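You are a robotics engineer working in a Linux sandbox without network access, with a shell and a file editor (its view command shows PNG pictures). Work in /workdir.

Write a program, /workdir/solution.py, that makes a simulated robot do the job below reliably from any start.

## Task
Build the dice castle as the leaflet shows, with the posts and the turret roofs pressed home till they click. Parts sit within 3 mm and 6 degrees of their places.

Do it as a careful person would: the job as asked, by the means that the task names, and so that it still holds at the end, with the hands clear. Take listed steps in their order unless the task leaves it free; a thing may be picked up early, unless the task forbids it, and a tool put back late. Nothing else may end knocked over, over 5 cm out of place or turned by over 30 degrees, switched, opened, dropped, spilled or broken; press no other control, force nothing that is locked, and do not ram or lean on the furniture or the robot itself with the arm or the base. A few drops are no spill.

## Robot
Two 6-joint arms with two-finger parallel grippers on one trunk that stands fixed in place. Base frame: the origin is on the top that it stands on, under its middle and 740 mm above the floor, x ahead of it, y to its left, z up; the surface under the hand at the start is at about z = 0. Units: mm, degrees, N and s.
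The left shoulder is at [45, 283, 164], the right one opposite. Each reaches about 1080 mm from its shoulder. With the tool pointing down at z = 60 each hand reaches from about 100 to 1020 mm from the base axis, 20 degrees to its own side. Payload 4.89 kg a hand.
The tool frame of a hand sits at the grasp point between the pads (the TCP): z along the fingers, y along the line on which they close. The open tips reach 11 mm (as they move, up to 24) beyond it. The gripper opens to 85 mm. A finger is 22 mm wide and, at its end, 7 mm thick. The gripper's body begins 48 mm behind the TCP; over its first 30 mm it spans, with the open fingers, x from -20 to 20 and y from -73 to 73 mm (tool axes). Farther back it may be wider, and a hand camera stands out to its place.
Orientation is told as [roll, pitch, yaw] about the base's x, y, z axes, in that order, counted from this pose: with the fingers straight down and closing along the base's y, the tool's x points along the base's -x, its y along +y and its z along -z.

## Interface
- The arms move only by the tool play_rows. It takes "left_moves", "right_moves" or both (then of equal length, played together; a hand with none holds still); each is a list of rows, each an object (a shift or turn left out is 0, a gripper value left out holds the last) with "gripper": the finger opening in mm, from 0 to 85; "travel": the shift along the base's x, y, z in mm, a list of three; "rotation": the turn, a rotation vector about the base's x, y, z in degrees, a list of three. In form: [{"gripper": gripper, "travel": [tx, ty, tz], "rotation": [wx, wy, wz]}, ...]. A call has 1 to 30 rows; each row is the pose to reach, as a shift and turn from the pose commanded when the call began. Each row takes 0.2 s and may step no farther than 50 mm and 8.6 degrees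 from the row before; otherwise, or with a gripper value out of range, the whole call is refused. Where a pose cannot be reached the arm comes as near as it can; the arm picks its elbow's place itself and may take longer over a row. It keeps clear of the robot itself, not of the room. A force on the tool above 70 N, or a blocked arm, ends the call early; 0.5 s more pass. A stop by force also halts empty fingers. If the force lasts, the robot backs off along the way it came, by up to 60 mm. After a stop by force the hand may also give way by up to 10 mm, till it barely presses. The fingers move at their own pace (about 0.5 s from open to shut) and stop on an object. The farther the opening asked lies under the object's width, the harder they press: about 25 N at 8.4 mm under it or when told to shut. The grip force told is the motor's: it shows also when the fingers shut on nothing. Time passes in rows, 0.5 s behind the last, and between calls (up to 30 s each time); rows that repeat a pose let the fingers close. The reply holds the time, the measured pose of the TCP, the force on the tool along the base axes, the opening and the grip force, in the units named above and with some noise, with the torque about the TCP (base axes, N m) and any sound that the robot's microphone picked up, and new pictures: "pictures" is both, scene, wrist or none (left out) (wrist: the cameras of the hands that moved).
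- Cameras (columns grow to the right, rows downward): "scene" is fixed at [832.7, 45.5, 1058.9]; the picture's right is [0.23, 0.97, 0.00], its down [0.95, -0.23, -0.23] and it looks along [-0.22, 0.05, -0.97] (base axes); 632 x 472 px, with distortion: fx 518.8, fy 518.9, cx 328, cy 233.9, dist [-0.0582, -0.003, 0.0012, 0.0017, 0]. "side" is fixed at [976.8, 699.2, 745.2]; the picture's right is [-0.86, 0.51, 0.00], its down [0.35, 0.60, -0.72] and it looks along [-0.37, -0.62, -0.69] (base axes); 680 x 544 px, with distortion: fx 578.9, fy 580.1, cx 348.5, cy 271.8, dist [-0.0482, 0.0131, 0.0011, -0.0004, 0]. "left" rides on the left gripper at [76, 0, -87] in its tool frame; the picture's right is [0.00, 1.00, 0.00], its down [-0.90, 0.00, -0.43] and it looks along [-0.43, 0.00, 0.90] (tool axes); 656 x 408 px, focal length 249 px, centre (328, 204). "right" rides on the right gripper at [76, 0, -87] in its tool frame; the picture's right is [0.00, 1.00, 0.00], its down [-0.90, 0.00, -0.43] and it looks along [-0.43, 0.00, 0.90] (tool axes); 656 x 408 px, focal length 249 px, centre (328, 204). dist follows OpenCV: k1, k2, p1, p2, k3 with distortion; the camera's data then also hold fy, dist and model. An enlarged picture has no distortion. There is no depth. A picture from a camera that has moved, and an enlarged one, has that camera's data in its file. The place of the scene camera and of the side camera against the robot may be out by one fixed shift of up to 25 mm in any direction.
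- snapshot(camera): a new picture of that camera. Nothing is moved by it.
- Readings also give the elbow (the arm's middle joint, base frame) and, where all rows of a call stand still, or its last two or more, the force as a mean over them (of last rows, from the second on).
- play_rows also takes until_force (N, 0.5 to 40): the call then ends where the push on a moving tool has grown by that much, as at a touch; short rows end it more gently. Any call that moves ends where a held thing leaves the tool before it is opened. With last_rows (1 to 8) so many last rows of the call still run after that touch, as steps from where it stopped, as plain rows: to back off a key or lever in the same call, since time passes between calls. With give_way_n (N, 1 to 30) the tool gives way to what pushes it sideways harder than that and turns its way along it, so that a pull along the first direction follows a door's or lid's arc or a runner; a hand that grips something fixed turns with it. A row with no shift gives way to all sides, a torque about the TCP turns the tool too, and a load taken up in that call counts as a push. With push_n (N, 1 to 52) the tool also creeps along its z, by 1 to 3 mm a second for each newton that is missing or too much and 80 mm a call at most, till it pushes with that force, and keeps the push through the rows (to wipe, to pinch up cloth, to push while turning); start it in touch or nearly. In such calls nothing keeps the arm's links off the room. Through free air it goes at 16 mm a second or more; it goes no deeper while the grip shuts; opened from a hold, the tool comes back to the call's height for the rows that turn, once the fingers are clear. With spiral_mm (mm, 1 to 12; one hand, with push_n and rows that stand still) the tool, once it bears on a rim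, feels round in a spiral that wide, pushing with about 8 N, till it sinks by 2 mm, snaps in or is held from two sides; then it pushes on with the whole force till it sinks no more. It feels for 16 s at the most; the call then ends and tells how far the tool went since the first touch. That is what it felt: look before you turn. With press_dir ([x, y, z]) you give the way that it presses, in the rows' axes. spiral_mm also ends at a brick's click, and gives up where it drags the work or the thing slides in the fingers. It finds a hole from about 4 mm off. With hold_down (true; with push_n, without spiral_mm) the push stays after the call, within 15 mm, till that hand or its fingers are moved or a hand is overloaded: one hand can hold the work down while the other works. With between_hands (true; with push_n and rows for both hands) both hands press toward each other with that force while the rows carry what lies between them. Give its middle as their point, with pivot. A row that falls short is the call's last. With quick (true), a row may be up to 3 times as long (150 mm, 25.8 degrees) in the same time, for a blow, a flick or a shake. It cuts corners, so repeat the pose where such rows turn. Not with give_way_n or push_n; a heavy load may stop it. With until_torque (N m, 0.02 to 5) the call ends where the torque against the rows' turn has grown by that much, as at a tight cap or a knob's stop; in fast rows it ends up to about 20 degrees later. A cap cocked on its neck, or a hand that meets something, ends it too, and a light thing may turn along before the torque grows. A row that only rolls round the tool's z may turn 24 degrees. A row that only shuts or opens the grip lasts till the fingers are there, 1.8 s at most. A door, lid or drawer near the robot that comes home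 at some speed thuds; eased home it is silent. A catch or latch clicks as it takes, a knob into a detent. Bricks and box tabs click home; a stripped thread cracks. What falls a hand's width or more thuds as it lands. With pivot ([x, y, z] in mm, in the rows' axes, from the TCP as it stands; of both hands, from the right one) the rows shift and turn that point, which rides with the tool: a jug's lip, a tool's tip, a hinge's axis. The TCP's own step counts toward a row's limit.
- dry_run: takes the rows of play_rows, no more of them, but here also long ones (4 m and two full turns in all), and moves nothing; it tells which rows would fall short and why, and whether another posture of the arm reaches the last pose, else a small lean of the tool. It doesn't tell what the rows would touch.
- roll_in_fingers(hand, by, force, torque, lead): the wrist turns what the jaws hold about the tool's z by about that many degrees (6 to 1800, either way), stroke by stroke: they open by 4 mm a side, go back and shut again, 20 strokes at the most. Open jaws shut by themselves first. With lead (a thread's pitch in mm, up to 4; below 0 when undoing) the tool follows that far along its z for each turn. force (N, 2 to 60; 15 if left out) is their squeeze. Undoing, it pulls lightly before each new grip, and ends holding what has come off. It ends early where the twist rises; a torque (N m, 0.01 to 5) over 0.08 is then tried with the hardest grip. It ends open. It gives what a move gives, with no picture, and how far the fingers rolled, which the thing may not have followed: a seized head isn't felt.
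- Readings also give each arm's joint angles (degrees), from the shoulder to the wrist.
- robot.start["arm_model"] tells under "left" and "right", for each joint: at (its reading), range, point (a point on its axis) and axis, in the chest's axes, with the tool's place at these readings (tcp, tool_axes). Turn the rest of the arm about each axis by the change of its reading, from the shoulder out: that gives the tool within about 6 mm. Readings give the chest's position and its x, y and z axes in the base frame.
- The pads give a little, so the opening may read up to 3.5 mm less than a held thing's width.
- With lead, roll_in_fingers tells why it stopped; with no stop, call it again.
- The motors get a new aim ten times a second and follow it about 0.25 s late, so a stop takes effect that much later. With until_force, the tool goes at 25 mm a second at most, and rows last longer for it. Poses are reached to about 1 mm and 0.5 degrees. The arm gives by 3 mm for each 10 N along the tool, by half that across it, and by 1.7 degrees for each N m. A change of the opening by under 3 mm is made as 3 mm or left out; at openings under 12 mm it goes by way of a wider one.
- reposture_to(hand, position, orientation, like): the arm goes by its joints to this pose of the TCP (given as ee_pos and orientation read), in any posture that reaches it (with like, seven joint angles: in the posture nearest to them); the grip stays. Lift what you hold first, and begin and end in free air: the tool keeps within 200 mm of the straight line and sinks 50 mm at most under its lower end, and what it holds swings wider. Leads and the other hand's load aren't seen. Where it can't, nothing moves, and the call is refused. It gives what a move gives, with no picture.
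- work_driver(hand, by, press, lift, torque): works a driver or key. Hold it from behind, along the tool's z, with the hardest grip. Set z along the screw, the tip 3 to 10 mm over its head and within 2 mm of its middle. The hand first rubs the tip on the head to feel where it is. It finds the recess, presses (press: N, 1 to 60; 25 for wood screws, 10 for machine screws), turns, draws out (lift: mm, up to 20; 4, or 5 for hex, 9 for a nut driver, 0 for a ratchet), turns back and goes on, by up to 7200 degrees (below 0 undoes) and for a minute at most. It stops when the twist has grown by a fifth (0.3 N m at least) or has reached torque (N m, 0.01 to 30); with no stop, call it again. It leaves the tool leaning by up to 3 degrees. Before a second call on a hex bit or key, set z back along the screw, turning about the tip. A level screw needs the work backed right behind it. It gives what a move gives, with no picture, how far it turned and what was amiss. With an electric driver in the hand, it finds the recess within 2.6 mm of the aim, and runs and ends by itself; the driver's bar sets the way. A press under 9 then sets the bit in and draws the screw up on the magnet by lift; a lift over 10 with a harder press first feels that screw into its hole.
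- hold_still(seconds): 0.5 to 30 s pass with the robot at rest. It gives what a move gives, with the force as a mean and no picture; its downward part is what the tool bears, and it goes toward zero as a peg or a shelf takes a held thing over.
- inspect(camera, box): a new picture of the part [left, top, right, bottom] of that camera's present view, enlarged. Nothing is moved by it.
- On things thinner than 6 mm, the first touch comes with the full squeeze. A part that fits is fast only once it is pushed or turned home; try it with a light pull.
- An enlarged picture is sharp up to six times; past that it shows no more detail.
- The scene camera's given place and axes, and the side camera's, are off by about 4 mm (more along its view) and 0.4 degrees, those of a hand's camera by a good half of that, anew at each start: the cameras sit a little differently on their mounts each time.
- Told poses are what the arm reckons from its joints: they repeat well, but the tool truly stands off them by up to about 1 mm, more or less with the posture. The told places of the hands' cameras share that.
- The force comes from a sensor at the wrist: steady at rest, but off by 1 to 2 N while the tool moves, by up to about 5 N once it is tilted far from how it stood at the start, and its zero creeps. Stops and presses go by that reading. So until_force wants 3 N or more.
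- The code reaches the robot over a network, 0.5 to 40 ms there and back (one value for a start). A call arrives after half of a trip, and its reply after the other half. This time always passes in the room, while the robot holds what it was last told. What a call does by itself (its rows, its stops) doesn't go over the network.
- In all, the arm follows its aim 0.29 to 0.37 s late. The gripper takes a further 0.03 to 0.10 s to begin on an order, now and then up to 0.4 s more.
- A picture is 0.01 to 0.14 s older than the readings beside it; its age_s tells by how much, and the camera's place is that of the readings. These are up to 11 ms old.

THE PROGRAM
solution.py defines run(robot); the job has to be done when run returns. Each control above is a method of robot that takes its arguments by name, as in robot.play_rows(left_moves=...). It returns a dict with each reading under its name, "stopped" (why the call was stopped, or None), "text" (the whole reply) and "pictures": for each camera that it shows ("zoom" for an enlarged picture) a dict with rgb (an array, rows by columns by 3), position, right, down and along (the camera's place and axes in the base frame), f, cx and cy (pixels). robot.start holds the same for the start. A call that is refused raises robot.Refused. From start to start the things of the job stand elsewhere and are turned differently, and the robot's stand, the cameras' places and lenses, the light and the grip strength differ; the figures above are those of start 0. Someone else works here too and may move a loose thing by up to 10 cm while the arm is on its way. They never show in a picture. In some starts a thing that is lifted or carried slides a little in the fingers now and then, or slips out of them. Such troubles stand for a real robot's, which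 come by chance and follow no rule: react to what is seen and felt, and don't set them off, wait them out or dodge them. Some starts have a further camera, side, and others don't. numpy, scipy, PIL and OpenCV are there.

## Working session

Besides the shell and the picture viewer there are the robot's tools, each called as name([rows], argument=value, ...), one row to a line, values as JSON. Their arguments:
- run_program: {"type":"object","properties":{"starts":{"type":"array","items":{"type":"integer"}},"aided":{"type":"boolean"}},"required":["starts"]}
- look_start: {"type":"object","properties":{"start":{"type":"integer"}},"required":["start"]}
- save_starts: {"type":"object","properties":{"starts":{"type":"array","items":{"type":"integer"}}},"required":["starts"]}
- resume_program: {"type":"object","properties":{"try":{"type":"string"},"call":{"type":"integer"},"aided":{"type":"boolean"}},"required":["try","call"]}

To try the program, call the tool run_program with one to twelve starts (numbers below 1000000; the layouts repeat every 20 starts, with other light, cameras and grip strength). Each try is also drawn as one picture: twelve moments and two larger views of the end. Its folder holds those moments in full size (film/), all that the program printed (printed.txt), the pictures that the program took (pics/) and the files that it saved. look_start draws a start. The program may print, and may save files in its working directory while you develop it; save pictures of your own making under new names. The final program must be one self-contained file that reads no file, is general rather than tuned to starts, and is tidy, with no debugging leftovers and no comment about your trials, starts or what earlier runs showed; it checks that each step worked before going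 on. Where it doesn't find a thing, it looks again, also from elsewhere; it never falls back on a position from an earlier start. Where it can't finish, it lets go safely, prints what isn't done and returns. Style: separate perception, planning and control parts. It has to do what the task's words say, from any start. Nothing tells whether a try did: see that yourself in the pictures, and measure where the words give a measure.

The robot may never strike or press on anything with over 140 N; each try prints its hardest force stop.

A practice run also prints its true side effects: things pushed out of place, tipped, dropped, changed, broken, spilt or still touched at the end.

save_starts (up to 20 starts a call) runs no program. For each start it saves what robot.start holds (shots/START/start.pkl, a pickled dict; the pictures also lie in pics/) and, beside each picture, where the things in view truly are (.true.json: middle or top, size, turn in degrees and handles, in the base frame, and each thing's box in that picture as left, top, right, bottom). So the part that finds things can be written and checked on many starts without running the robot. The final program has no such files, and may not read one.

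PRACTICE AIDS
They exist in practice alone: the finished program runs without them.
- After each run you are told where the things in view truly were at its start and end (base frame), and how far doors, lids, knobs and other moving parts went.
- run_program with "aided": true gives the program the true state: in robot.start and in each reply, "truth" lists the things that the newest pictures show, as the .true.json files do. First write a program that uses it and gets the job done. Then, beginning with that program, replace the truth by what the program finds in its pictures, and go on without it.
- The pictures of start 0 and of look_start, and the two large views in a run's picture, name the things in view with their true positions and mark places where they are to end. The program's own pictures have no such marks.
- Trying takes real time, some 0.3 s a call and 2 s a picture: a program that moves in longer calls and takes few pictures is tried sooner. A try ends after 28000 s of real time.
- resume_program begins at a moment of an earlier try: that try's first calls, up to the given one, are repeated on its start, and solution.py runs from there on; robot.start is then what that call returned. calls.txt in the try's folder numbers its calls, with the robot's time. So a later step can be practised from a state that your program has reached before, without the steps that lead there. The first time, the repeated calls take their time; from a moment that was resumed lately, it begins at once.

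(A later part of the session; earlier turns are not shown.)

```bash
cd /workdir; cat src/f_plan.py
```

```text
# ======================================================================================
# Planning: the arms' kinematics, free room, and routes
# ======================================================================================

class Kinematics:
    """Closed-form model of one six-joint arm; a left arm is handled as a mirrored right one."""

    def __init__(self, model, chest):
        point, axis = np.array(model["point"]) + chest, np.array(model["axis"])
        self.mirror = np.diag([1.0, np.sign(axis[0][2]), 1.0, 1.0])
        self.foot = apply(self.mirror, point[0])
        self.limits = np.delete(np.array(model["range"]), 2, axis=0)
        across = lambda a, b, along: np.linalg.norm(np.cross(point[a] - point[b], unit(axis[along])))
        self.upper, self.fore, self.neck = across(3, 1, 1), across(4, 3, 1), across(6, 5, 6)
        self.offset = abs((point[5] - point[0]) @ axis[1])
        self.shoulder = abs((point[1] - point[0]) @ axis[1])
        self.tool = abs((np.array(model["tcp"]) + chest - point[5]) @ axis[6])

    def joints(self, pose):
        """Joint angles for a tool pose with the elbow up, or None where it is out of reach."""
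        pose = self.mirror @ pose @ np.diag([1.0, self.mirror[1, 1], 1.0, 1.0])
        x_tool, z_tool = pose[:3, 0], pose[:3, 2]
        wrist = pose[:3, 3] - self.tool * z_tool - self.foot
        radius = np.hypot(wrist[0], wrist[1])
        if radius <= self.offset:
            return None
        pan = np.arctan2(wrist[1], wrist[0]) - np.arcsin(self.offset / radius)
        out, inward = np.array([np.cos(pan), np.sin(pan), 0]), np.array([-np.sin(pan), np.cos(pan), 0])
        swing = np.arccos(np.clip(z_tool @ inward, -1, 1))
        neck = unit(np.cross(z_tool, inward))
        knuckle = wrist - self.neck * neck
        reach, height = knuckle @ out, knuckle[2]
        bend = (reach ** 2 + height ** 2 - self.upper ** 2 - self.fore ** 2) / (2 * self.upper * self.fore)
        if abs(bend) >= 1:
            return None
        elbow = np.arccos(bend)
        lift = np.arctan2(reach, height) - np.arctan2(self.fore * np.sin(elbow), self.upper + self.fore * bend)
        pitch = lift + elbow - np.arctan2(-neck[2], neck @ out)
        roll = np.arctan2(x_tool @ np.cross(neck, z_tool), -x_tool @ neck)
        angles = np.degrees([pan, lift, elbow, pitch, swing, roll])
        angles[3] = (angles[3] - self.limits[3, 0]) % 360 + self.limits[3, 0]
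        return angles

    def chain(self, angles):
        """The tool pose and the corners of the arm's links, from the shoulder to the wrist."""
        pan, lift, elbow, pitch, swing, roll = np.radians(angles)
        out, inward = np.array([np.cos(pan), np.sin(pan), 0]), np.array([-np.sin(pan), np.cos(pan), 0])
        lean = lambda angle: out * np.sin(angle) + Z * np.cos(angle)
        neck = lean(lift + elbow - pitch + np.pi / 2)
        bend = self.foot + self.upper * lean(lift)
        knuckle = bend + self.fore * lean(lift + elbow)
        wrist = knuckle + self.offset * inward + self.neck * neck
        z_tool = inward * np.cos(swing) + np.cross(inward, neck) * np.sin(swing)
        x_tool = np.cross(neck, z_tool) * np.sin(roll) - neck * np.cos(roll)
        pose = frame(wrist + self.tool * z_tool, np.column_stack([x_tool, np.cross(z_tool, x_tool), z_tool]))
        corners = [self.foot + self.shoulder * inward, bend + self.shoulder * inward, bend, knuckle,
                   knuckle + self.offset * inward, wrist]
        return self.mirror @ pose @ np.diag([1.0, self.mirror[1, 1], 1.0, 1.0]), apply(self.mirror, corners)

    def reach(self, pose):
        """Joint angles for a pose that keeps well off the limits and singularities, else None."""
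        angles = self.joints(pose)
        if angles is None or np.any(angles < self.limits[:, 0] + 5) or np.any(angles > self.limits[:, 1] - 5):
            return None
        return angles if angles[2] > 22 and 18 < angles[4] < 162 else None

    def leg(self, start, end):
        """The joint angles for each share of a move: in a straight line if it is a pure lift, else joint by joint."""
        first, last = self.chain(start)[0], self.chain(end)[0]
        if np.allclose(first[:2], last[:2], atol=1e-3):
            return lambda share: self.joints(blend(first, last, share))
        return lambda share: start + share * (end - start)

    def between(self, corners, step):
        """Joint angles along a route, about a step apart."""
        return [angles for start, end in zip(corners, corners[1:])
                for angles in map(self.leg(start, end), np.linspace(0, 1, int(stride(start, end) / step) + 2))]


@functools.lru_cache(maxsize=None)
def rod_shape(length, radius):
    return Shape([lathe([(radius, -0.8 * radius), (radius, length + 0.8 * radius)], sides=8)])


def fingertip(opening):
    """How far the finger tips reach beyond the TCP."""
    return float(np.sqrt(57.5 ** 2 - (opening / 2 - 5.7) ** 2) - 33)


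@functools.lru_cache(maxsize=None)
def hand_shape(opening, with_camera=True):
    half, tip = opening / 2, fingertip(opening)
    solids = [box((-20, 20), (-74, 74), (-100, -48)), lathe([(41, -300), (41, -97)], sides=12)]
    if with_camera:
        solids.append(box((36, 103), (-17, 17), (-137, -81)))
    for side in (-1, 1):
        across = lambda inner, outer: (side * inner, side * outer)
        solids += [box((-11, 11), across(half, half + 7.5), (tip - 37.5, tip)),
                   box((-9, 9), across(half + 7, half + 14), (tip - 40, tip - 6)),
                   box((-14.5, 14.5), across(half + 2, half + 34), (tip - 54, tip - 36)),
                   box((-20, 20), across(half + 2, half / 2 + 55), (-52, tip - 48))]
    return Shape(solids, skin_step=10)


class Body:
    """An arm at some joint angles: its links as rows of balls, its hand, and the thing in it (posed in the tool)."""

    BALLS = block_diag(*(np.linspace((1, 0), (0, 1), count) for count in (3, 7, 7, 3, 11, 4, 4, 2)))
    UPPER_ARM, WRIST = np.s_[:17], np.s_[31:]

    def __init__(self, kinematics, angles, opening, load=None):
        self.kinematics, self.angles, self.opening, self.load = kinematics, angles, opening, load
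        self.tool, (shoulder, upper, elbow, fore, knuckle, wrist) = kinematics.chain(angles)
        inward, middle = unit(elbow - upper), (shoulder + upper) / 2
        self.links = np.array([         # both ends of each, with the radii there
            [(*shoulder + 50 * inward, 62), (*shoulder - 22 * inward, 62)], [(*shoulder, 46), (*middle, 46)],
            [(*middle, 46), (*upper + 30 * inward, 64)], [(*upper - 22 * inward, 60), (*elbow, 60)],
            [(*elbow, 46), (*fore, 46)], [(*fore + 20 * inward, 44), (*knuckle, 44)],
            [(*knuckle + 22 * unit(knuckle - wrist), 44), (*wrist, 44)],
            [(*wrist, 44), (*wrist - 20 * self.tool[:3, 2], 44)]])
        balls = self.BALLS @ self.links.reshape(-1, 4)
        self.centres, self.radii = balls[:, :3], balls[:, 3]
        self.solids = [(hand_shape(round(opening)), self.tool)]
        if load:
            self.solids.append((load.shape, self.tool @ load.pose))

    def at(self, pose):
        """The same arm with its tool at that pose, or None where it can't reach."""
        angles = self.kinematics.reach(pose)
        return None if angles is None else self.bent(angles)

    def bent(self, angles):
        return Body(self.kinematics, angles, self.opening, self.load)

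    def holding(self, opening, load=None):
        return Body(self.kinematics, self.angles, opening, load)

    def skin(self):
        return np.vstack([apply(pose, shape.skin) for shape, pose in self.solids])

    @property
    def lowest(self):
        return min(apply(pose, shape.vertices)[:, 2].min() for shape, pose in self.solids)

    def screens(self, own_camera=False):
        """The arm as (shape, pose) pairs that stand in a camera's way."""
        rods = [(rod_shape(round(float(np.linalg.norm(end - start))), radius), shift(*start) @ align(Z, end - start))
                for (start, end), radius in zip(self.links[:, :, :3], self.links[:, 0, 3])]
        return [(hand_shape(round(self.opening), not own_camera), self.tool)] + rods

    def gap_to(self, other, cap):
        """The free distance to the other arm; links keep farther apart than hands."""
        radii = self.radii.copy()
        radii[self.UPPER_ARM] = 66
        links = np.min(cdist(self.centres, other.centres) - radii[:, None] - radii)
        if links > 400:
            return cap
        hands = [np.min(cdist(a.skin[::3], b.centres) - radii) for a, b in ((self, other), (other, self))]
        tips = [shape.clearance(apply(inverse(pose), other.skin), cap + 5) for shape, pose in self.solids]
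        return min(links - 30, min(hands) - 20, min(tips) - 5)


class Room:
    """What an arm has to keep clear of: the table, the things on it, and the other arm."""

    CLUTTER = 16        # the height of flat things that may lie about the mat
    FURNITURE = 85      # the height of what may stand beside the table, past the mat's ends

    def __init__(self, mat, leaflet, things, tower, other=None):
        self.mat, self.other = mat, other
        self.tower = np.vstack([apply(thing.pose, thing.shape.skin) for thing in tower] + [np.empty((0, 3))])
        self.board = apply(leaflet.pose, leaflet.shape.skin) if leaflet else np.full((1, 3), 1e4)
        self.points = np.vstack([apply(thing.pose, thing.shape.skin) for thing in things] + [self.board])
        self.tree, self.board_tree = cKDTree(self.points), cKDTree(self.board)

    def gap_of(self, shape, pose, cap):
        """The free distance (at most cap) between a posed shape and the table or anything on it."""
        corners = apply(pose, shape.vertices)
        low, high = corners.min(axis=0) - cap, corners.max(axis=0) + cap
        gap = min(cap, np.min(corners[:, 2] - self.mat.height(corners)) + 0.7) if low[2] < MAT_THICKNESS else cap
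        near = self.points[np.all((self.points > low) & (self.points < high), axis=1)]
        return shape.clearance(apply(inverse(pose), near), gap) if gap > 0 else gap

    def headroom(self, points, floor):
        """How high points are over a floor that rises past the mat's ends."""
        past = np.abs(apply(inverse(self.mat.pose), points)[:, 1]) - self.mat.half[1]
        return points[:, 2] - np.clip(past - 30, floor, self.FURNITURE)

    def gap(self, body, cap):
        """The free distance (at most cap) round an arm, less the extra room that its links need."""
        centres, radii = body.centres[body.UPPER_ARM.stop:], body.radii[body.UPPER_ARM.stop:]
        distances = self.tree.query(centres, distance_upper_bound=80 + cap)[0]
        distances = np.minimum(distances, self.headroom(centres, MAT_THICKNESS))
        corners, own = body.solids[0][0].vertices, np.s_[:body.WRIST.start + 3]
        hand = apply(body.tool, corners)
        gap = min(cap, np.min(distances - radii) - 10, np.min(cdist(hand, body.centres[own]) - body.radii[own]),
                  self.headroom(hand[corners[:, 2] < -80], self.CLUTTER).min())
        for shape, pose in body.solids:
            gap = self.gap_of(shape, pose, gap) if gap > 0 else gap
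        return min(gap, body.gap_to(self.other, gap)) if self.other and gap > 0 else gap

    def brush(self, body):
        """How far the upper arm comes into the room that it should leave to the leaflet."""
        distances = self.board_tree.query(body.centres[body.UPPER_ARM], distance_upper_bound=100)[0]
        return max(0.0, np.max(body.radii[body.UPPER_ARM] + 8 - distances))

    def crowding(self, body):
        """How far the hand comes into the room that it should leave to the tower, whose catches pop at a touch."""
        shape, pose = body.solids[0]
        return 8 - shape.clearance(apply(inverse(pose), self.tower), 8)

    def route(self, body, goal):
        """Joint angles to go through, from where the arm is to the goal pose; None if no way is found."""
        end = body.at(goal)
        return end and Passage(self, body, end).route()


JOINT_LEVERS = np.radians([600, 550, 450, 250, 200, 90])    # about how far the hand moves for a degree of each


def stride(start, end):
    """Roughly how far the hand and the links move between two sets of joint angles."""
    return float(np.abs(end - start) @ JOINT_LEVERS)


class Passage:
    """The search for a way between two postures.

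    A way keeps a margin, or near its ends what the ends have. Away from them it leads over the top of everything,
    since things may have been moved since they were seen.
    """

    MARGIN, HEIGHTS = 14, (165, 205, 270, 340)

    def __init__(self, room, start, end):
        self.room, self.ends, self.kinematics = room, (start, end), start.kinematics
        self.gaps = [room.gap(body, self.MARGIN) for body in self.ends]
        self.lows = [body.lowest for body in self.ends]
        self.brush = max(map(room.brush, self.ends))

    def is_free(self, angles):
        body = self.ends[0].bent(angles)
        offsets = [body.tool[:3, 3] - end.tool[:3, 3] for end in self.ends]
        need = min(gap + 0.12 * max(np.linalg.norm(offset) - 40, 0) for gap, offset in zip(self.gaps, offsets))
        floor = min(low - 15 + 1.5 * max(np.hypot(*offset[:2]) - 40, 0) for low, offset in zip(self.lows, offsets))
        return (body.lowest >= min(floor, 135) and self.room.brush(body) <= self.brush + 3
                and self.room.gap(body, self.MARGIN) >= min(need, self.MARGIN) - 1.5)

    def passable(self, corners):
        return all(map(self.is_free, np.random.default_rng(0).permutation(self.kinematics.between(corners, 16))))

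    def lifts(self, index):
        """Ways straight up from one end, to each of the heights, as far as they are free."""
        body, ways = self.ends[index], []
        for height in self.HEIGHTS:
            top = self.kinematics.reach(shift(z=max(height - self.lows[index], 0)) @ body.tool)
            is_open = top is not None and self.passable([ways[-1][-1] if ways else body.angles, top])
            ways.append([body.angles, top] if is_open else ways[-1] if ways else [body.angles])
        return ways

    def route(self):
        start, end = self.ends
        if np.hypot(*(end.tool - start.tool)[:2, 3]) < 80 and self.passable([start.angles, end.angles]):
            return [start.angles, end.angles]
        trees = [self.lifts(0), self.lifts(1)]
        for out, back in zip(*trees):
            if self.passable([out[-1], back[-1]]):
                return out + back[::-1]
        return self._explore([tree + [[body.angles]] for tree, body in zip(trees, self.ends)])

    def _explore(self, trees):
        """Grows a tree of free ways from each end, toward random postures and toward each other, till they meet."""
        dice, (start, end) = np.random.default_rng(0), self.ends
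        for attempt in range(500):
            target = dice.normal(start.angles + dice.uniform() * (end.angles - start.angles), (14, 16, 18, 30, 30, 50))
            target = self.kinematics.reach(self.kinematics.chain(target)[0])
            if target is not None:
                first = self._grow(trees[attempt % 2], target)
                second = self._grow(trees[1 - attempt % 2], first[-1])
                if np.allclose(first[-1], second[-1]):
                    return self._shortened((first + second[-2::-1])[::1 - 2 * (attempt % 2)])
        return None

    def _grow(self, tree, target):
        way = min(tree, key=lambda way: stride(way[-1], target))
        free = list(itertools.takewhile(self.is_free, self.kinematics.between([way[-1], target], 16)[1:]))
        if free:
            tree.append(way := way + free[-1:])
        return way

    def _shortened(self, corners):
        for index in range(len(corners) - 1, 1, -1):
            if self.passable([corners[0], corners[index]]):
                return corners[:1] + self._shortened(corners[index:])
        return corners[:1] + self._shortened(corners[1:]) if len(corners) > 2 else corners


def keeps_off(body, others, gap):
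    return all(body.gap_to(other, gap) >= gap for other in others)


def parking_places(body, room):
    """Free postures high over an arm's own end of the mat, the nearest first."""
    side = np.sign(body.centres[0, 1])
    places = [body.at(shift(*room.mat.spot(x, side * y, z)) @ HAND_DOWN)
              for x, y, z in itertools.product((-0.8, 0, 0.8), (0.55, 0.8, 1.05, 1.3), (270, 350))]
    places = sorted(filter(None, places), key=lambda place: stride(body.angles, place.angles))
    return (place for place in places if room.brush(place) == 0 and room.gap(place, 30) >= 30)
```

```bash
cd /workdir; cat src/g_choose.py src/k_fetch.py
```

```text
# ======================================================================================
# Planning: how to hold a part, how to get it to its seat, and where to look from
# ======================================================================================

Hold = collections.namedtuple("Hold", "width opening tool cost skims")  # tool: the tool's pose in the part's frame
Reach = collections.namedtuple("Reach", "side hold pose cost")          # pose: the part's, as the hand meets it
HOVER = 55      # how far from a grip the hand stops to look
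LIFT = 25       # how far a part is drawn straight up when taken


@functools.lru_cache(maxsize=None)
def holds(kind):
    """Every way to hold a part: each grip at each lean and depth, with the camera on either side."""
    found = []
    for (rank, grip), lean, side in itertools.product(enumerate(kind.grips), range(-165, 181, 15), (1, -1)):
        opening = int(np.clip(grip.width + 14, 28, 85))
        pointing, closing = apply(turn(grip.closing, lean), grip.pointing), side * np.asarray(grip.closing)
        for shallow, depth in enumerate(grip.depths):
            tool = frame(grip.middle + (depth - fingertip(grip.width)) * pointing,
                         np.column_stack([np.cross(closing, pointing), closing, pointing]))
            is_square = depth >= 0 or lean % 180 == 0       # leaning tips that barely reach would slip off
            if is_square and hand_shape(opening).clearance(apply(inverse(tool), kind.shape.skin), 5) > 4:
                found.append(Hold(grip.width, opening, tool, rank + 0.4 * shallow + abs(lean) / 900, depth < 0))
    return found


def lean_cost(tool):
    return (np.degrees(np.arccos(np.clip(-tool[..., 2, 2], -1, 1))) / 55) ** 2


def posture_cost(room, body):
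    """Straining postures cost more; one that may touch the leaflet is the last resort."""
    brush = room.brush(body)
    strain = max(abs(body.angles[5]) - 100, 0) / 100 + max(45 - body.angles[2], 0) / 30
    return strain + (0.15 * brush if brush < 8 else 12 + 0.3 * brush if brush < 45 else np.inf)


class Meetings:
    """The ways in which the hands can meet a part at a pose (or its twins), to take it or to leave it there.

    Swivels are the turns about the vertical that the closing fingers may give a part that is taken.
    Where the pose is the part's seat, comes_from is the pose that it has now.
    """

    def __init__(self, room, bodies, kind, pose, rise, swivels=(0,), comes_from=None):
        self.room, self.bodies, self.kind, self.pose, self.rise = room, bodies, kind, pose, rise
        twins = [pose @ symmetry for symmetry in kind.symmetries]
        if kind.is_round and abs(pose[2, 2]) < 0.9:         # a round thing on its side is held with y level
            twins = [pose @ turn(Z, np.degrees(np.arctan2(pose[2, 1], pose[2, 0])) + half) for half in (0, 180)]
        centre = apply(pose, kind.shape.centre)
        self.poses = np.array([nudged(twin, np.array([0, 0, 0, 0, 0, angle]), centre)
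                               for angle in swivels for twin in twins])
        self.swivels = np.repeat(swivels, len(twins))
        self.costs = np.array([lean_cost(self.poses @ hold.tool) for hold in holds(kind)])
        self.costs += (self.swivels != 0) * 1.5 + np.abs(self.swivels) / 30
        self.is_seat = comes_from is not None
        if self.is_seat:
            self.costs += [0.002 * gap_between(twin, comes_from)[1] for twin in self.poses]
        self._best = {}

    def bound(self, index):
        return self.costs[index].min()

    def best(self, side, index):
        """The cheapest Reach for a hand with the hold of that number, or None."""
        if (side, index) not in self._best:
            best, hold = None, holds(self.kind)[index]
            for twin in np.argsort(self.costs[index]):
                if best and self.costs[index, twin] > best.cost - 0.2:
                    break
                tool = self.poses[twin] @ hold.tool
                if tool[2, 2] < 0.1 and not (self.swivels[twin] and self._fouls(hold, tool)):
                    cost = self.costs[index, twin] + self.effort(side, hold, tool)
                    best = Reach(side, hold, self.poses[twin], cost) if cost < (best.cost if best else np.inf) else best
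            self._best[side, index] = best
        return self._best[side, index]

    def _fouls(self, hold, tool):
        """Whether a swivelled hand would land on the part, or has too slight a hold of it to turn it."""
        skin = apply(inverse(tool) @ self.pose, self.kind.shape.skin)
        return hold.skims or hand_shape(hold.opening).clearance(skin, 4) < 3

    def effort(self, side, hold, tool):
        """The cost of the posture; infinite unless the open hand can come and go and the part can rise freely."""
        if self.room.gap_of(hand_shape(hold.width), tool, 2) < 1.4:
            return np.inf
        costs = []
        for opening, stop in ((hold.opening, tool), (hold.opening, tool @ shift(z=-HOVER)),
                              (hold.width, shift(z=self.rise) @ tool), (hold.width, shift(z=self.rise / 2) @ tool),
                              (hold.opening, tool @ shift(z=-12)), (hold.opening, tool @ shift(z=-30))):
            body = self.bodies[side].holding(opening).at(stop)
            gap = self.room.gap(body, 6) if body else 0
            if gap < 1.4:
                return np.inf
            crowding = 0 if self.is_seat else self.room.crowding(body)
            costs.append(posture_cost(self.room, body) + 0.08 * (6 - gap) + 0.15 * crowding ** 2)
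        return max(costs)


Plan = collections.namedtuple("Plan", "cost take give receive leave stopover", defaults=(None,) * 4)


def cost_of(plan):
    return plan.cost if plan else np.inf


def plan_carry(source, target, limit=np.inf):
    """One hand takes the part and leaves it at the target."""
    best, options = None, holds(source.kind)
    bounds = [hold.cost + source.bound(index) + target.bound(index) for index, hold in enumerate(options)]
    for index, side in itertools.product(np.argsort(bounds), source.bodies):
        if bounds[index] >= (best.cost if best else limit):
            break
        take = source.best(side, index)
        leave = take and target.best(side, index)
        if leave and (cost := take.cost + leave.cost + take.hold.cost) < (best.cost if best else limit):
            best = Plan(cost, take, leave=leave)
    return best


def plan_regrip(source, target, limit):
    """One hand puts the part down on a free spot of the mat, at best such that it can be carried on to the target."""
    best, uncertain = None, 9       # the cost that is expected where the way on takes more than that
    meetings = lambda pose: Meetings(source.room, source.bodies, source.kind, pose, source.rise)
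    for release, rest in itertools.islice(stopovers(source.kind, source.pose, source.room), 64):
        if first := plan_carry(source, meetings(release), limit - 2):
            onward = min(cost_of(plan_carry(meetings(rest), target, min(limit - 2 - first.cost, uncertain))), uncertain)
            if first.cost + onward + 2 < limit:
                best = first._replace(cost=first.cost + onward + 2, stopover=rest)
                limit = best.cost - 1
                if best.cost < 5:
                    break
    return best


def free_spots(room, near, radius):
    """Spots of the mat that lie well apart, those that are freest and nearest first."""
    spots = np.array([room.mat.spot(x, y) for x in np.linspace(-0.8, 0.8, 9) for y in np.linspace(-0.9, 0.9, 25)])
    freedom = np.minimum(room.tree.query(spots)[0], room.mat.margin(spots)).clip(max=radius + 70)
    chosen = []
    for index in np.argsort(0.1 * np.linalg.norm(spots - near, axis=1) - freedom):
        if freedom[index] > 32 and all(np.linalg.norm(spots[index] - other) > 55 for other in chosen):
            chosen.append(spots[index])
    return chosen


def has_room(room, shape, pose):
    """Whether a shape at this pose is all over the mat, and well clear of the other things."""
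    is_over_mat = room.mat.margin(apply(pose, shape.vertices)).min() > 8
    return is_over_mat and shape.clearance(apply(inverse(pose), room.points), 14) >= 14


def set_on(spot, shape, pose):
    """The pose with these axes in which a shape touches the spot's level, centred over it."""
    pose = frame(axes=pose[:3, :3])
    return shift(*spot - (*apply(pose, shape.centre)[:2], apply(pose, shape.vertices)[:, 2].min())) @ pose


def stopovers(kind, pose, room):
    """Where a part may be let go to rest upright, or as it does now: pairs of its poses before and after."""
    rests = [rest for rest, shape in kind.rests if shape is kind.shape]
    likeness = lambda rest: max((pose @ symmetry)[2, :3] @ rest[2, :3] for symmetry in kind.symmetries)
    rests = [rest for rest in rests if rest[2, 2] > 0.99 > likeness(rest)] + [max(rests, key=likeness)]
    for spot, rest in itertools.product(free_spots(room, pose[:3, 3], kind.shape.radius), rests):
        lean = turn(Y, kind.rights if rest[2, 2] > 0.99 else 0)
        for heading in range(0, 360, 45):
            before, after = (set_on(spot, kind.shape, turn(Z, heading) @ axes) for axes in (lean @ rest, rest))
            if has_room(room, kind.shape, after):
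                yield before, after


def dumping_places(part, held, room):
    """Poses in which a part (held so in the tool) touches a free spot of the mat; the lowest first."""
    shape, spots = part.shape, free_spots(room, part.centre, part.shape.radius)
    leant = [set_on(np.zeros(3), shape, turn(Y, lean) @ HAND_DOWN @ held) for lean in (0, 40, -40, 60, -60, 75, -75)]
    leant.sort(key=lambda pose: apply(pose, shape.centre)[2] // 8)
    for axes, spot, heading in itertools.product(leant, spots, range(0, 360, 45)):
        if has_room(room, shape, pose := set_on(spot, shape, turn(Z, heading) @ axes)):
            yield pose


Push = collections.namedtuple("Push", "cost side start slide")      # start: the tool's pose, RUN_UP short of the thing
RUN_UP = 7


def plan_push(room, bodies, thing):
    """How shut fingers can slide a hemmed-in thing to where it can be gripped, or at least lies freer; or None."""
    skin, options = apply(thing.pose, thing.shape.skin), []
    for azimuth, distance in itertools.product(range(0, 360, 15), (20, 35, 55)):
        slide = distance * bearing(azimuth, 0)
        gap = min(room.gap_of(thing.shape, shift(*share * slide + 3 * Z) @ thing.pose, 2) for share in (0.3, 0.6, 1))
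        stays_on = room.mat.margin(thing.centre + slide) > min(room.mat.margin(thing.centre) - 8, 10)
        stays_on |= not room.mat.height(thing.centre)
        if gap > 0.5 and stays_on and (push := push_along(room, bodies, thing, slide)):
            there = Meetings(room, bodies, thing.kind, shift(*slide) @ thing.pose, LIFT)
            freedom = min(room.tree.query(skin + slide)[0].min(), 45)
            cost = push.cost + min(cost_of(plan_carry(there, there)), 60) + 0.02 * distance - 0.2 * freedom
            options.append(push._replace(cost=cost))
    return min(options, key=cost_of, default=None)


def push_along(room, bodies, thing, slide):
    """The easiest Push, aimed as near to a thing's middle as there is room, that slides it so far; or None."""
    skin, way = apply(thing.pose, thing.shape.skin), unit(slide)
    height = max(skin[:, 2].min(), room.mat.height(skin, 25).max()) + 1.5 + fingertip(0)
    across, heading = np.cross(Z, way), np.degrees(np.arctan2(way[1], way[0]))
    for share in (0, 0.15, -0.15, 0.3, -0.3):
        aim, options = thing.centre + share * np.ptp(skin @ across) * across, []
        for roll in range(0, 360, 90):
            middle = shift(*aim[:2], height) @ turn(Z, heading + roll) @ HAND_DOWN
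            tools = (shift(*-back * way) @ middle for back in range(120, -1, -2))
            is_clear = lambda tool: hand_shape(0).clearance(apply(inverse(tool), skin), 5) >= 1
            touch = next(itertools.dropwhile(is_clear, tools), middle)
            tools = [shift(*offset) @ touch for offset in np.linspace(-RUN_UP * way, slide, 5)]
            for side, body in bodies.items():
                path = [body.holding(0).at(tool) for tool in tools]
                if all(path) and all(room.gap(stop, 3) > 1.4 for stop in path):
                    cost = max(posture_cost(room, stop) for stop in path) + 15 * abs(share)
                    options.append(Push(cost, side, tools[0], slide))
        if options:
            return min(options, key=cost_of)
    return None


def plan_handover(source, target):
    """One hand takes the part and hands it to the other in free air, which leaves it at the target."""
    kind, bodies = source.kind, source.bodies
    reaches = lambda meetings: sorted(filter(None, itertools.starmap(
        meetings.best, itertools.product(bodies, range(len(holds(kind)))))), key=lambda r: r.cost + r.hold.cost)
    pairs = [(take.cost + take.hold.cost + leave.cost + leave.hold.cost, take, leave)
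             for take, leave in itertools.product(reaches(source)[:60], reaches(target)[:60])
             if take.side != leave.side]
    for cost, take, leave in sorted(pairs, key=lambda pair: pair[0])[:400]:
        for symmetry in kind.symmetries:
            giving = take.hold._replace(tool=symmetry @ take.hold.tool)
            pose = hands_agree(giving, leave.hold) and meeting_pose(source.room, bodies, take.side, giving, leave)
            if isinstance(pose, np.ndarray):
                return Plan(cost + 3, take, take._replace(pose=pose @ symmetry), leave._replace(pose=pose), leave)
    return None


def hands_agree(giving, taking):
    """Whether two hands can hold a part together, and come and go, without touching."""
    if angle_between(giving.tool[:3, 2], taking.tool[:3, 2]) < 70:
        return False
    stages = [(giving.width, 0, taking.opening, 20), (giving.width, 0, taking.opening, 0),
              (giving.width, 0, taking.width, 0), (giving.opening, 0, taking.width, 0),
              (giving.opening, 20, taking.width, 0)]
    return all(hand_shape(first).clearance(apply(shift(z=a) @ inverse(giving.tool) @ taking.tool @ shift(z=-b),
                                                 hand_shape(second).skin), 10) > 6.5 for first, a, second, b in stages)


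def meeting_pose(room, bodies, side, giving, leave):
    """A part's pose in free air at which both hands can hold it, coming from above and from their own sides."""
    a, b = -giving.tool[:3, 2], -leave.hold.tool[:3, 2]
    across = unit(a - b)
    up = unit(a + b + 1e-3 * giving.tool[:3, 0])
    upright = frame(axes=np.array([np.cross(across, up), across, up]))
    options, spots = [], [room.mat.spot(x, y, 270) for x in (0, 0.7) for y in (0, -0.25, 0.25)]
    for spot, heading, lean in itertools.product(spots, (0, 30, -30, 60, -60), (0, -30, 30, -60)):
        pose = shift(*spot) @ turn(Y, lean) @ turn(Z, heading + (0 if side == "left" else 180)) @ upright
        pair = [[bodies[hand].holding(hold.opening).at(pose @ hold.tool @ shift(z=-back)) for back in (0, HOVER)]
                for hand, hold in ((side, giving), (leave.side, leave.hold))]
        every = pair[0] + pair[1]
        if all(every) and all(room.gap(body, 25) > 24 for body in every) and pair[0][0].gap_to(pair[1][0], 5) > 2:
            options.append((sum(posture_cost(room, body) + lean_cost(body.tool) for body in every), len(options), pose))
    return min(options)[2] if options else None


def viewpoints(body, mount, target, directions, distances):
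    """Postures (the easiest first) that put the camera at these directions and distances from a target.

    The target then shows in the part of the picture that the fingers leave free.
    """
    options = []
    for (rank, direction), (step, distance) in itertools.product(enumerate(directions), enumerate(distances)):
        for dip, roll in itertools.product((4, 15, 26), range(0, 360, 30)):
            camera = shift(*(target + distance * direction)) @ align(Z, -direction) @ turn(Z, roll) @ turn(X, -dip)
            tool = camera @ inverse(mount)
            angles = body.kinematics.reach(tool) if tool[2, 2] < 0.1 else None
            if angles is not None:
                cost = lean_cost(tool) + stride(body.angles, angles) / 700 + 0.3 * (rank + step) + abs(dip - 15) / 40
                options.append((cost, len(options), angles))
    return (body.bent(angles) for _, _, angles in sorted(options))


# ======================================================================================
# The job: fetching a part
# ======================================================================================

NUDGES = [(0, 0), (0, 0), (0.8, 0), (-0.8, 0), (0, 0.8), (0, -0.8)]     # of the aim, try by try


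class Fetcher:
    """Gets a part into a hand that holds it as its seat requires."""

    def __init__(self, crew, surveyor):
        self.crew, self.surveyor, self.dice = crew, surveyor, np.random.default_rng(0)
        self.whim = 0           # how much chance adds to the costs, so that a plan that has failed isn't repeated

    def _meetings(self, thing, step):
        scene, kind = self.crew.scene, thing.kind
        room = scene.room(without=[thing])
        bodies = {side: arm.body.holding(85) for side, arm in self.crew.arms.items()}
        swivels = (0, 15, -15) if not thing.holder else (0, 25, -25, 45, -45) if kind is BANNER else (0,)
        source = Meetings(room, bodies, kind, thing.pose, LIFT, swivels)
        source.costs += self.whim * self.dice.random((len(source.costs), 1))
        return source, Meetings(room, bodies, kind, scene.seat(step), step.travel + LIFT, comes_from=thing.pose)

    def plan(self, thing, step):
        """The best way to get a thing to a step's seat: in one hand, by a stopover, or from hand to hand."""
        source, target = self._meetings(thing, step)
        best = plan_carry(source, target)
        if cost_of(best) > 6:
            best = min(best, plan_handover(source, target), key=cost_of)
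        if cost_of(best) > (3 if thing.kind.rights else 8) and not thing.holder:
            best = min(best, plan_regrip(source, target, cost_of(best)), key=cost_of)
        return best

    def choose(self, step):
        """A loose part for a step, and the plan for it, if any. One that has dropped by the castle comes first."""
        scene = self.crew.scene
        parts = [thing for thing in scene.loose if thing.kind is step.kind]
        parts = parts or list(filter(None, [self.surveyor.search_everywhere(step.kind)]))
        if not parts:
            raise Setback(f"no {step.kind.name} is seen")
        if len(parts) > 1:
            parts.sort(key=lambda thing: (not scene.is_by_castle(thing),
                                          cost_of(plan_carry(*self._meetings(thing, step), limit=3))))
        options = []
        for thing in parts:
            thing = thing if thing.holder or thing.examined else self.surveyor.examine(thing)
            options.append((thing, self.plan(thing, step)))
            if cost_of(options[-1][1]) < 15:
                break
        return min(options, key=lambda option: cost_of(option[1]))

    def fetch(self, step, setbacks):
        """Returns the arm that holds the part."""
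        for stopovers_made in range(5):
            self.whim = 0.6 * max(setbacks + stopovers_made - 1, 0)
            thing, plan = self.choose(step)
            if plan is None:
                self.make_room(thing)
                continue
            arm = self.take(plan.take, thing)
            if plan.give:
                arm = self.hand_over(arm, plan)
            if plan.stopover is None:
                arm.load.pose = arm.load.pose @ inverse(plan.leave.pose) @ self.crew.scene.seat(step)
                return arm
            self.set_down(arm, plan.leave.pose, plan.stopover)
        raise Setback(f"the {step.kind.name} doesn't come to lie as wanted")

    def make_room(self, wanted):
        """Slides a part that can't be gripped into free room, or else a loose thing that lies next to it."""
        crew = self.crew
        distance = lambda thing: np.linalg.norm(thing.centre - wanted.centre)
        for thing in sorted((thing for thing in crew.scene.loose if not thing.holder and distance(thing) < 110),
                            key=distance):
            thing = thing if thing.examined else self.surveyor.examine(thing)
            bodies = {side: arm.body for side, arm in crew.arms.items()}
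            if plan := plan_push(crew.scene.room(without=[thing]), bodies, thing):
                return self.push(thing, plan)
        raise Lost(wanted)

    def push(self, thing, plan):
        arm, way = self.crew.arms[plan.side], unit(plan.slide)
        above, end = shift(z=HOVER) @ plan.start, shift(*plan.slide + RUN_UP * way) @ plan.start
        self.crew.travel(arm, above, 0, [plan.start, end])
        thing.examined = False
        if not arm.feel(above, plan.start, 4, last=8)["stopped"]:
            arm.feel(plan.start, end, 8, last=0)
            thing.pose = shift(*(arm.pose - plan.start)[:3, 3] - RUN_UP * way) @ thing.pose
            arm.line(shift(*-RUN_UP * way) @ arm.pose)
        arm.back_off()

    def grasp(self, arm, reach, thing, uncertainty):
        """Looks at a thing from just before it, then moves in and shuts the fingers on it.

        One that sways is gripped right over its holder, since it would else jam in there.
        """
        crew, hold = self.crew, reach.hold
        mark = thing.holder if thing.holder and thing.kind.sways else thing
        tool, pose = reach.pose @ hold.tool, mark.pose
        for _ in range(3):
            view = crew.look(arm, apply(pose, mark.shape.vertices * 1.15))
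            fit = Fit([(mark.shape, pose)], uncertainty, [view], crew.scene.things(mark))
            if fit.support < 0.4:
                raise Lost(thing)
            moved, pose, tool = gap_between(tool, fit.motion @ tool)[0], fit.pose, fit.motion @ tool
            if moved < 5:
                break
            arm.line(tool @ shift(z=-HOVER))
        if hold.skims and angle_between(tool[:3, 2], -Z) < 4:       # both tips have to come down to the mat
            tool = levelled(tool @ HAND_DOWN, tool[2, 3]) @ HAND_DOWN
        arm.line(tool @ shift(z=12 - HOVER))
        arm.feel(tool @ shift(z=12 - HOVER), tool @ shift(z=10 * hold.skims), 5, last=6 + 10 * hold.skims)
        if hold.skims:      # the tips reach farther as they shut; half of that is left to keep them down
            arm.line(arm.pose @ shift(z=(fingertip(hold.opening) - fingertip(hold.width)) / 2))
        sunk = (inverse(tool) @ arm.pose)[2, 3]
        if sunk < -3 or not arm.shut_on(hold.width):
            arm.grip(hold.opening)
            arm.line(tool @ shift(z=-HOVER))
            raise Lost(thing)
        arm.load = Thing(thing.kind, inverse(hold.tool @ shift(z=sunk)))

    def take(self, reach, thing):
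        arm, tool = self.crew.arms[reach.side], reach.pose @ reach.hold.tool
        self.crew.travel(arm, tool @ shift(z=-HOVER), reach.hold.opening, [tool, shift(z=LIFT) @ tool])
        per_mm = np.degrees(1 / thing.shape.radius)
        upright = thing.holder and thing.kind.is_slender
        degrees = (0.2, 0.2, 1) if upright else np.array([0.7, 0.7, 1.5]) * per_mm
        self.grasp(arm, reach, thing, spread((2, 2, 0.5) if upright else (2.5, 2.5, 0.8), degrees))
        self.crew.scene.loose.remove(thing)
        twins = [] if self.crew.scene.is_by_castle(thing) else thing.kind.symmetries
        self.crew.scene.origins = [arm.carried.pose @ twin for twin in twins]
        arm.line(shift(z=LIFT) @ arm.pose)
        return arm

    def hand_over(self, giver, plan):
        taker, tool = self.crew.other(giver), plan.receive.pose @ plan.receive.hold.tool
        self.crew.travel(giver, plan.give.pose @ plan.give.hold.tool)
        self.crew.travel(taker, tool @ shift(z=-HOVER), plan.receive.hold.opening, alone=True)
        giver.check_load()
        try:
            self.grasp(taker, plan.receive, Thing(giver.load.kind, plan.receive.pose), spread(2, 3))
        except Lost as lost:
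            giver.check_load()
            raise Setback(f"the {lost.thing.kind.name} can't be taken over") from lost
        giver.let_go()
        return taker

    def set_down(self, arm, release, rest, slack=np.inf):
        """Lowers the part in hand by feel to within slack of a pose, and lets it go; it should then come to rest."""
        kind, tool = arm.load.kind, release @ inverse(arm.load.pose)
        self.crew.travel(arm, shift(z=LIFT) @ tool, onward=[tool])
        for nudge in NUDGES[1:]:
            arm.feel(shift(*nudge, LIFT) @ tool, shift(*nudge, -8) @ tool, 4, first=16, last=16)
            if arm.pose[2, 3] < tool[2, 3] + slack:
                self.crew.scene.loose.append(Thing(kind, rest))
                self.crew.scene.loose[-1].placed = True
                return arm.let_go()
            arm.line(shift(z=LIFT) @ tool)
        self.crew.scene.origins = []
        raise Setback(f"the {kind.name} doesn't go back to where it was")

    def put_aside(self, arm):
        """Frees a hand of its part: back where it came from, else resting on a free spot, else just set on one."""
        room, part = self.crew.scene.room(), arm.carried
        hold = Hold(round(arm.body.opening), min(round(arm.body.opening) + 14, 85), inverse(arm.load.pose), 0, False)
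        meetings = Meetings(room, {arm.side: arm.body.holding(85)}, part.kind, part.pose, LIFT)
        places = [(origin, origin, 4) for origin in self.crew.scene.origins if not arm.load.unseen]
        for release, rest in itertools.islice(stopovers(part.kind, part.pose, room), 64):
            places += [(release @ twin, rest @ twin) for twin in part.kind.symmetries]
        places += [(pose, pose) for pose in dumping_places(part, arm.load.pose, room)]
        for (limit, height), place in itertools.product(((5, 0), (30, 0), (30, 15)), places):
            tool = shift(z=height) @ place[0] @ hold.tool
            if tool[2, 2] < 0.1 and meetings.effort(arm.side, hold, tool) < limit:
                return self.set_down(arm, *place)
        raise NoWay(f"there is no place to put the {part.kind.name} down")
```

```bash
cd /workdir; awk -F'[][]' '$2+0>=1114 && $2+0<=2200' runs/052_start18/log.txt | cut -c1-170 | head -50; cat src/i_job.py src/m_build.py
```

```text
[ 1114]   plan post [512.   -2.1  13.9] rpy[-85.5  89.7  -2.3] truth-model [ 0.5 -0.5  0.1] tilt 90 turn None NONE
[ 1127] PRINT Setback: the post isn't where it was
[ 1127]    at make_room < fetch < mount < _mount < persist
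[ 1127] STATE 4a3 call 330 t 1219.3
[ 1135]   #331 tNone r {'camera': 'scene'} posNone FNone wNone taken 
[ 2130]    fit57 <genexpr> ? v1 sup0.00 d[ 0. -0. -0. -0.  0. -0.] sd[0.4 0.4 0.4 0.2 0.2 0.2]
[ 2130]    fit58 <genexpr> ? v1 sup0.11 d[ 0.  0. -0. -0.  0. -0.] sd[0.4 0.4 0.4 0.2 0.2 0.2]
[ 2131]   search post 1 views -> [520.  226.3  51.4] rpy[110.9  14.2  -4.6] tilt 110 s0.50 truth-model [  36.  -104.5   43.6] tilt 0 turn None (6s)
[ 2131]    saved search 59
[ 2151]   search post 3 views -> None (8s)
[ 2151]    saved search 60
[ 2151] PRINT Setback: the post isn't where it was
[ 2151]    at examine < choose < fetch < mount < _mount < persist
[ 2151] STATE 4a4 call 347 t 1551.8
[ 2153]   #348 tNone r {'camera': 'scene'} posNone FNone wNone taken 
[ 2184]    fit61 <genexpr> ? v3 sup0.36 d[-0.   0.2  0.5 -0.1  0.   0. ] sd[0.3 0.2 0.3 0.2 0.2 0.2]
[ 2185]    fit62 <genexpr> ? v3 sup0.26 d[-0.1  0.   0.1 -0.  -0.   0. ] sd[0.3 0.3 0.3 0.2 0.2 0.2]
[ 2185]   search post 3 views -> [512.6  -3.2  11.9] rpy[-90.3  30.7  -6.9] tilt 90 s0.56 truth-model [-0.1  0.6  2.4] tilt 90 turn None (20s)
[ 2185]    saved search 63


# ======================================================================================
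# The job: moving both arms about, and keeping track of the things
# ======================================================================================

class Scene:
    """What is known to be on the table."""

    def __init__(self, mat, leaflet):
        self.mat, self.leaflet = mat, leaflet
        self.castle, self.loose, self.holders = [], [], []      # the castle's first thing is its base
        self.lost = []                                          # things to look for, as they were last seen
        self.unknown = []                                       # space that may hold things not yet found
        self.origins = []                                       # where the part in hand can go back to, as poses
        self.is_leaflet_brushed = False                         # whether an arm may have pushed it since it was seen

    @property
    def clicks_due(self):
        return sum(step.clicks for step in STEPS[:len(self.castle) - 1])

    @property
    def screens(self):
        return [(LEAFLET_WEDGE, self.leaflet.pose)] if self.leaflet else []

    def things(self, *without):
        return [thing for thing in self.castle + self.loose + self.holders if thing not in without]

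    def room(self, other=None, without=()):
        unknown = [thing for thing in self.unknown if thing not in without]
        return Room(self.mat, self.leaflet, self.things(*without) + unknown, self.castle[2:], other)

    def seat(self, step):
        return self.castle[0].pose @ step.seat

    def is_by_castle(self, thing):
        base = self.castle[0]
        return base.shape.clearance(apply(inverse(base.pose) @ thing.pose, thing.shape.skin), 10) < 10

    def move_castle(self, pose):
        motion = levelled(pose, MAT_THICKNESS + BASE_HEIGHT) @ inverse(self.castle[0].pose)
        for thing in self.castle:
            thing.pose = motion @ thing.pose

    def on_mat(self, things):
        return [thing for thing in things if self.mat.margin(thing.centre) > 0]

    def move_mat(self, motion):
        for thing in self.on_mat({*self.things(), *self.lost}):
            thing.pose, thing.examined = motion @ thing.pose, False
        self.origins = []
        self.mat = self.mat._replace(pose=motion @ self.mat.pose)

    def add(self, sighting):
        thing = sighting.thing
        (self.holders if thing.kind is STAND else self.loose).append(thing)
        if sighting.stands:
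            if thing.kind.is_slender:
                thing.pose = levelled(thing.pose, MAT_THICKNESS - thing.kind.holder.low[2])
            thing.holder = Thing(STAND, thing.pose, thing.kind.holder)
            self.holders = [other for other in self.holders if not overlap(other, thing.holder)] + [thing.holder]

    def lose(self, thing):
        self.loose = [other for other in self.loose if other is not thing]
        self.lost = [other for other in self.lost if other is not thing] + [thing]

    def bounds(self):
        """The corners of the space in which the kit may lie."""
        corners = [self.mat.spot(x, y) for x in (-1, 1) for y in (-1, 1)]
        return np.min(corners, axis=0) - (140, 60, MAT_THICKNESS), np.max(corners, axis=0) + (50, 60, 135)

    def unknown_space(self, low, high):
        return Thing(STAND, np.eye(4), Shape([box(*zip(low, high))], skin_step=12))


class Crew:
    """Both arms; the one that is idle makes way for the one that works."""

    def __init__(self, link):
        self.link, self.scene = link, None
        self.arms = {side: Arm(link, side) for side in ("left", "right")}

    def other(self, arm):
        return self.arms["right" if arm.side == "left" else "left"]

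    def carrier(self):
        """The arm that holds something, or None."""
        for arm in self.arms.values():
            arm.check_load()
        return next((arm for arm in self.arms.values() if arm.load), None)

    def nearest_first(self, point):
        return sorted(self.arms.values(), key=lambda arm: np.linalg.norm(point - arm.body.centres[0]))

    def travel(self, arm, goal, opening=None, onward=(), alone=False):
        """Takes an arm to a pose; onward are the poses that it will go on to. Alone, the other arm stays put."""
        body = arm.body.holding(max(opening or 0, arm.body.opening), arm.load)
        room = self.scene.room(self.other(arm).body if alone else None)
        corners = room.route(body, goal)
        if corners is None:
            raise NoWay(f"no free way for the {arm.side} arm")
        swept = [body.bent(angles) for angles in arm.kinematics.between(corners, 50)]
        swept += filter(None, map(body.at, onward))
        if not alone and not keeps_off(self.other(arm).body, swept, 30) and not self.park(self.other(arm), swept):
            self.park_both()
            return self.travel(arm, goal, opening, alone=True)
        self.scene.is_leaflet_brushed |= max(map(room.brush, swept)) > 4
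        return arm.follow(corners, opening)

    def park(self, arm, swept=()):
        """Takes an arm up and to its own side, clear of the given postures of the other; tells if there was a way."""
        room = self.scene.room(self.other(arm).body)
        places = (body for body in parking_places(arm.body, room) if keeps_off(body, swept, 30))
        for body in itertools.islice(places, 4):
            if corners := room.route(arm.body, body.tool):
                arm.follow(corners)
                return True
        return False

    def park_both(self):
        """Parks the arms in whichever order they leave each other room."""
        waiting = [arm for arm in self.arms.values() if not self.park(arm)]
        if not all(map(self.park, waiting)):
            raise NoWay("the arms can't make way")

    def aim(self, arm, points, directions, distances, beside=(), without=(), hidden=0.4):
        """Brings an arm's camera to see the points, from the first direction that allows it; tells if one did.

        With beside (postures of the other arm), that arm stays where it is.
        """
        room, target = self.scene.room(), (points.min(axis=0) + points.max(axis=0)) / 2
        screens = self.scene.things(*without) + [screen for body in beside[:1] for screen in body.screens()]
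        screens += self.scene.screens
        ways_tried = 0
        for body in viewpoints(arm.body, arm.mount, target, directions, distances):
            if room.brush(body) > 0 or room.gap(body, 20) < 20 or not keeps_off(body, beside, 20):
                continue
            if np.mean(covered(points, (body.tool @ arm.mount)[:3, 3], screens)) > hidden:
                continue
            try:
                self.travel(arm, body.tool, alone=bool(beside))
                return True
            except NoWay:
                ways_tried += 1
                if ways_tried == 4:
                    break
        return False

    def look(self, arm, points):
        return arm.look(points, self.other(arm).body.screens() + self.scene.screens)

    def look_round(self, points, azimuths, distance, elevation=60, without=(), arms=None):
        """Views of some points from several sides."""
        views = []
        for azimuth in azimuths:
            directions = [bearing(azimuth + aside, elevation + up) for up in (0, 12) for aside in (0, 25, -25)]
            for arm in arms or self.nearest_first(points.mean(axis=0)):
                if self.aim(arm, points, directions, (distance, 1.2 * distance), without=without):
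                    views.append(self.look(arm, points))
                    break
        return views

    def fixed_view(self, picture):
        return fixed_view(picture, [screen for arm in self.arms.values() for screen in arm.body.screens()])


# ======================================================================================
# The job: step by step, with a new look and a new try after each setback
# ======================================================================================

class Builder:
    ATTEMPTS = 20

    def __init__(self, robot):
        self.crew = Crew(Link(robot))
        self.surveyor, self.fitter = Surveyor(self.crew), Fitter(self.crew)
        self.fetcher = Fetcher(self.crew, self.surveyor)
        self.at_seat = False    # whether the present part may be on its seat already
        self.eyes = []          # the arms whose cameras then see it

    @property
    def scene(self):
        return self.crew.scene

    @property
    def steps_left(self):
        return STEPS[len(self.scene.castle) - 1:] if self.scene and self.scene.castle else STEPS

    def persist(self, task, *arguments):
        """Runs a task, which is told the number of the attempt, till it goes through."""
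        for attempt in range(self.ATTEMPTS):
            try:
                return task(attempt, *arguments)
            except (Setback, ValueError, cv2.error) as setback:     # the latter where pictures give too little to fit
                print(f"Setback: {setback}")
                self.eyes = []
                if isinstance(setback, Lost):
                    self.scene.lose(setback.thing)
        raise Setback("too many setbacks")

    def mount(self, attempt, step):
        self.surveyor.check_mat()
        arm = self.crew.carrier()
        if arm and (attempt % 5 == 0 or arm.load.unseen > 1 or not self.fitter.can_fit(arm, step)):
            self.fetcher.put_aside(arm)
        self.find_lost(step)
        self.surveyor.check_leaflet()
        if not self.at_seat:
            arm = self.crew.carrier() or self.fetcher.fetch(step, attempt)
            self.eyes, self.at_seat = self.fitter.insert(arm, step, attempt > 0), True
        self.confirm(step)

    def find_lost(self, step=None):
        """Finds what is missing; a step's part that dropped right over its seat may well have slid home."""
        while self.scene.lost:
            thing = self.scene.lost[-1]
            over = (thing.pose - self.scene.seat(step))[:3, 3] if step and thing.kind is step.kind else -Z
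            if np.hypot(*over[:2]) < 4 and over[2] > 0.01:
                self.at_seat = True
            else:
                self.surveyor.find_again(thing)
            self.scene.lost.remove(thing)

    def confirm(self, step):
        """Makes sure that the part sits, and then counts it to the castle."""
        scene = self.scene
        part = Thing(step.kind, scene.seat(step))
        fit = self.fitter.sight_part(step, self.eyes)
        self.at_seat = False
        if sits(step, part.pose, fit):
            scene.castle.append(part)
        elif fit.support > 0.55:
            scene.loose.append(Thing(step.kind, fit.pose))
            scene.loose[-1].examined = True
            raise Setback(f"the {step.kind.name} doesn't sit right")
        else:
            raise Lost(part)

    def secure(self, attempt):
        self.surveyor.check_mat()
        self.find_lost()
        self.fitter.secure()

    def fit(self, step):
        """Does one step. A post that won't click has gone in end for end, and is taken out again and turned."""
        scene, silent = self.scene, self.fitter.silent
        for turns_left in (2, 1, 0):
            self.persist(self.mount, step)
            self.persist(self.secure)
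            if step.kind is not POST or self.fitter.silent <= silent or not turns_left:
                return
            print("Setback: the post doesn't click")
            self.fitter.silent = silent
            scene.loose.append(Thing(POST, scene.castle.pop().pose @ FLIPS[POST]))
            scene.loose[-1].examined = True

    def clear_hands(self, attempt):
        if arm := self.crew.carrier():
            self.fetcher.put_aside(arm)
        self.crew.park_both()

    def build(self):
        self.persist(lambda attempt: self.surveyor.first_survey())
        for step in self.steps_left:
            self.fit(step)
        self.fitter.silent = 0
        self.persist(self.secure)
        self.persist(self.clear_hands)

    def give_up(self):
        print("Not done:", ", ".join(step.kind.name for step in self.steps_left) or "the last check")
        if self.scene:
            try:
                self.persist(self.clear_hands)
            except Setback:
                print("The hands could not be cleared.")


def run(robot):
    builder = Builder(robot)
    try:
        builder.build()
    except Setback:
        builder.give_up()
    else:
        missing = builder.scene.clicks_due - builder.crew.link.clicks
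        print(f"Not done: {missing} of the posts and roofs did not click." if missing > 0 else "The castle is built.")
```

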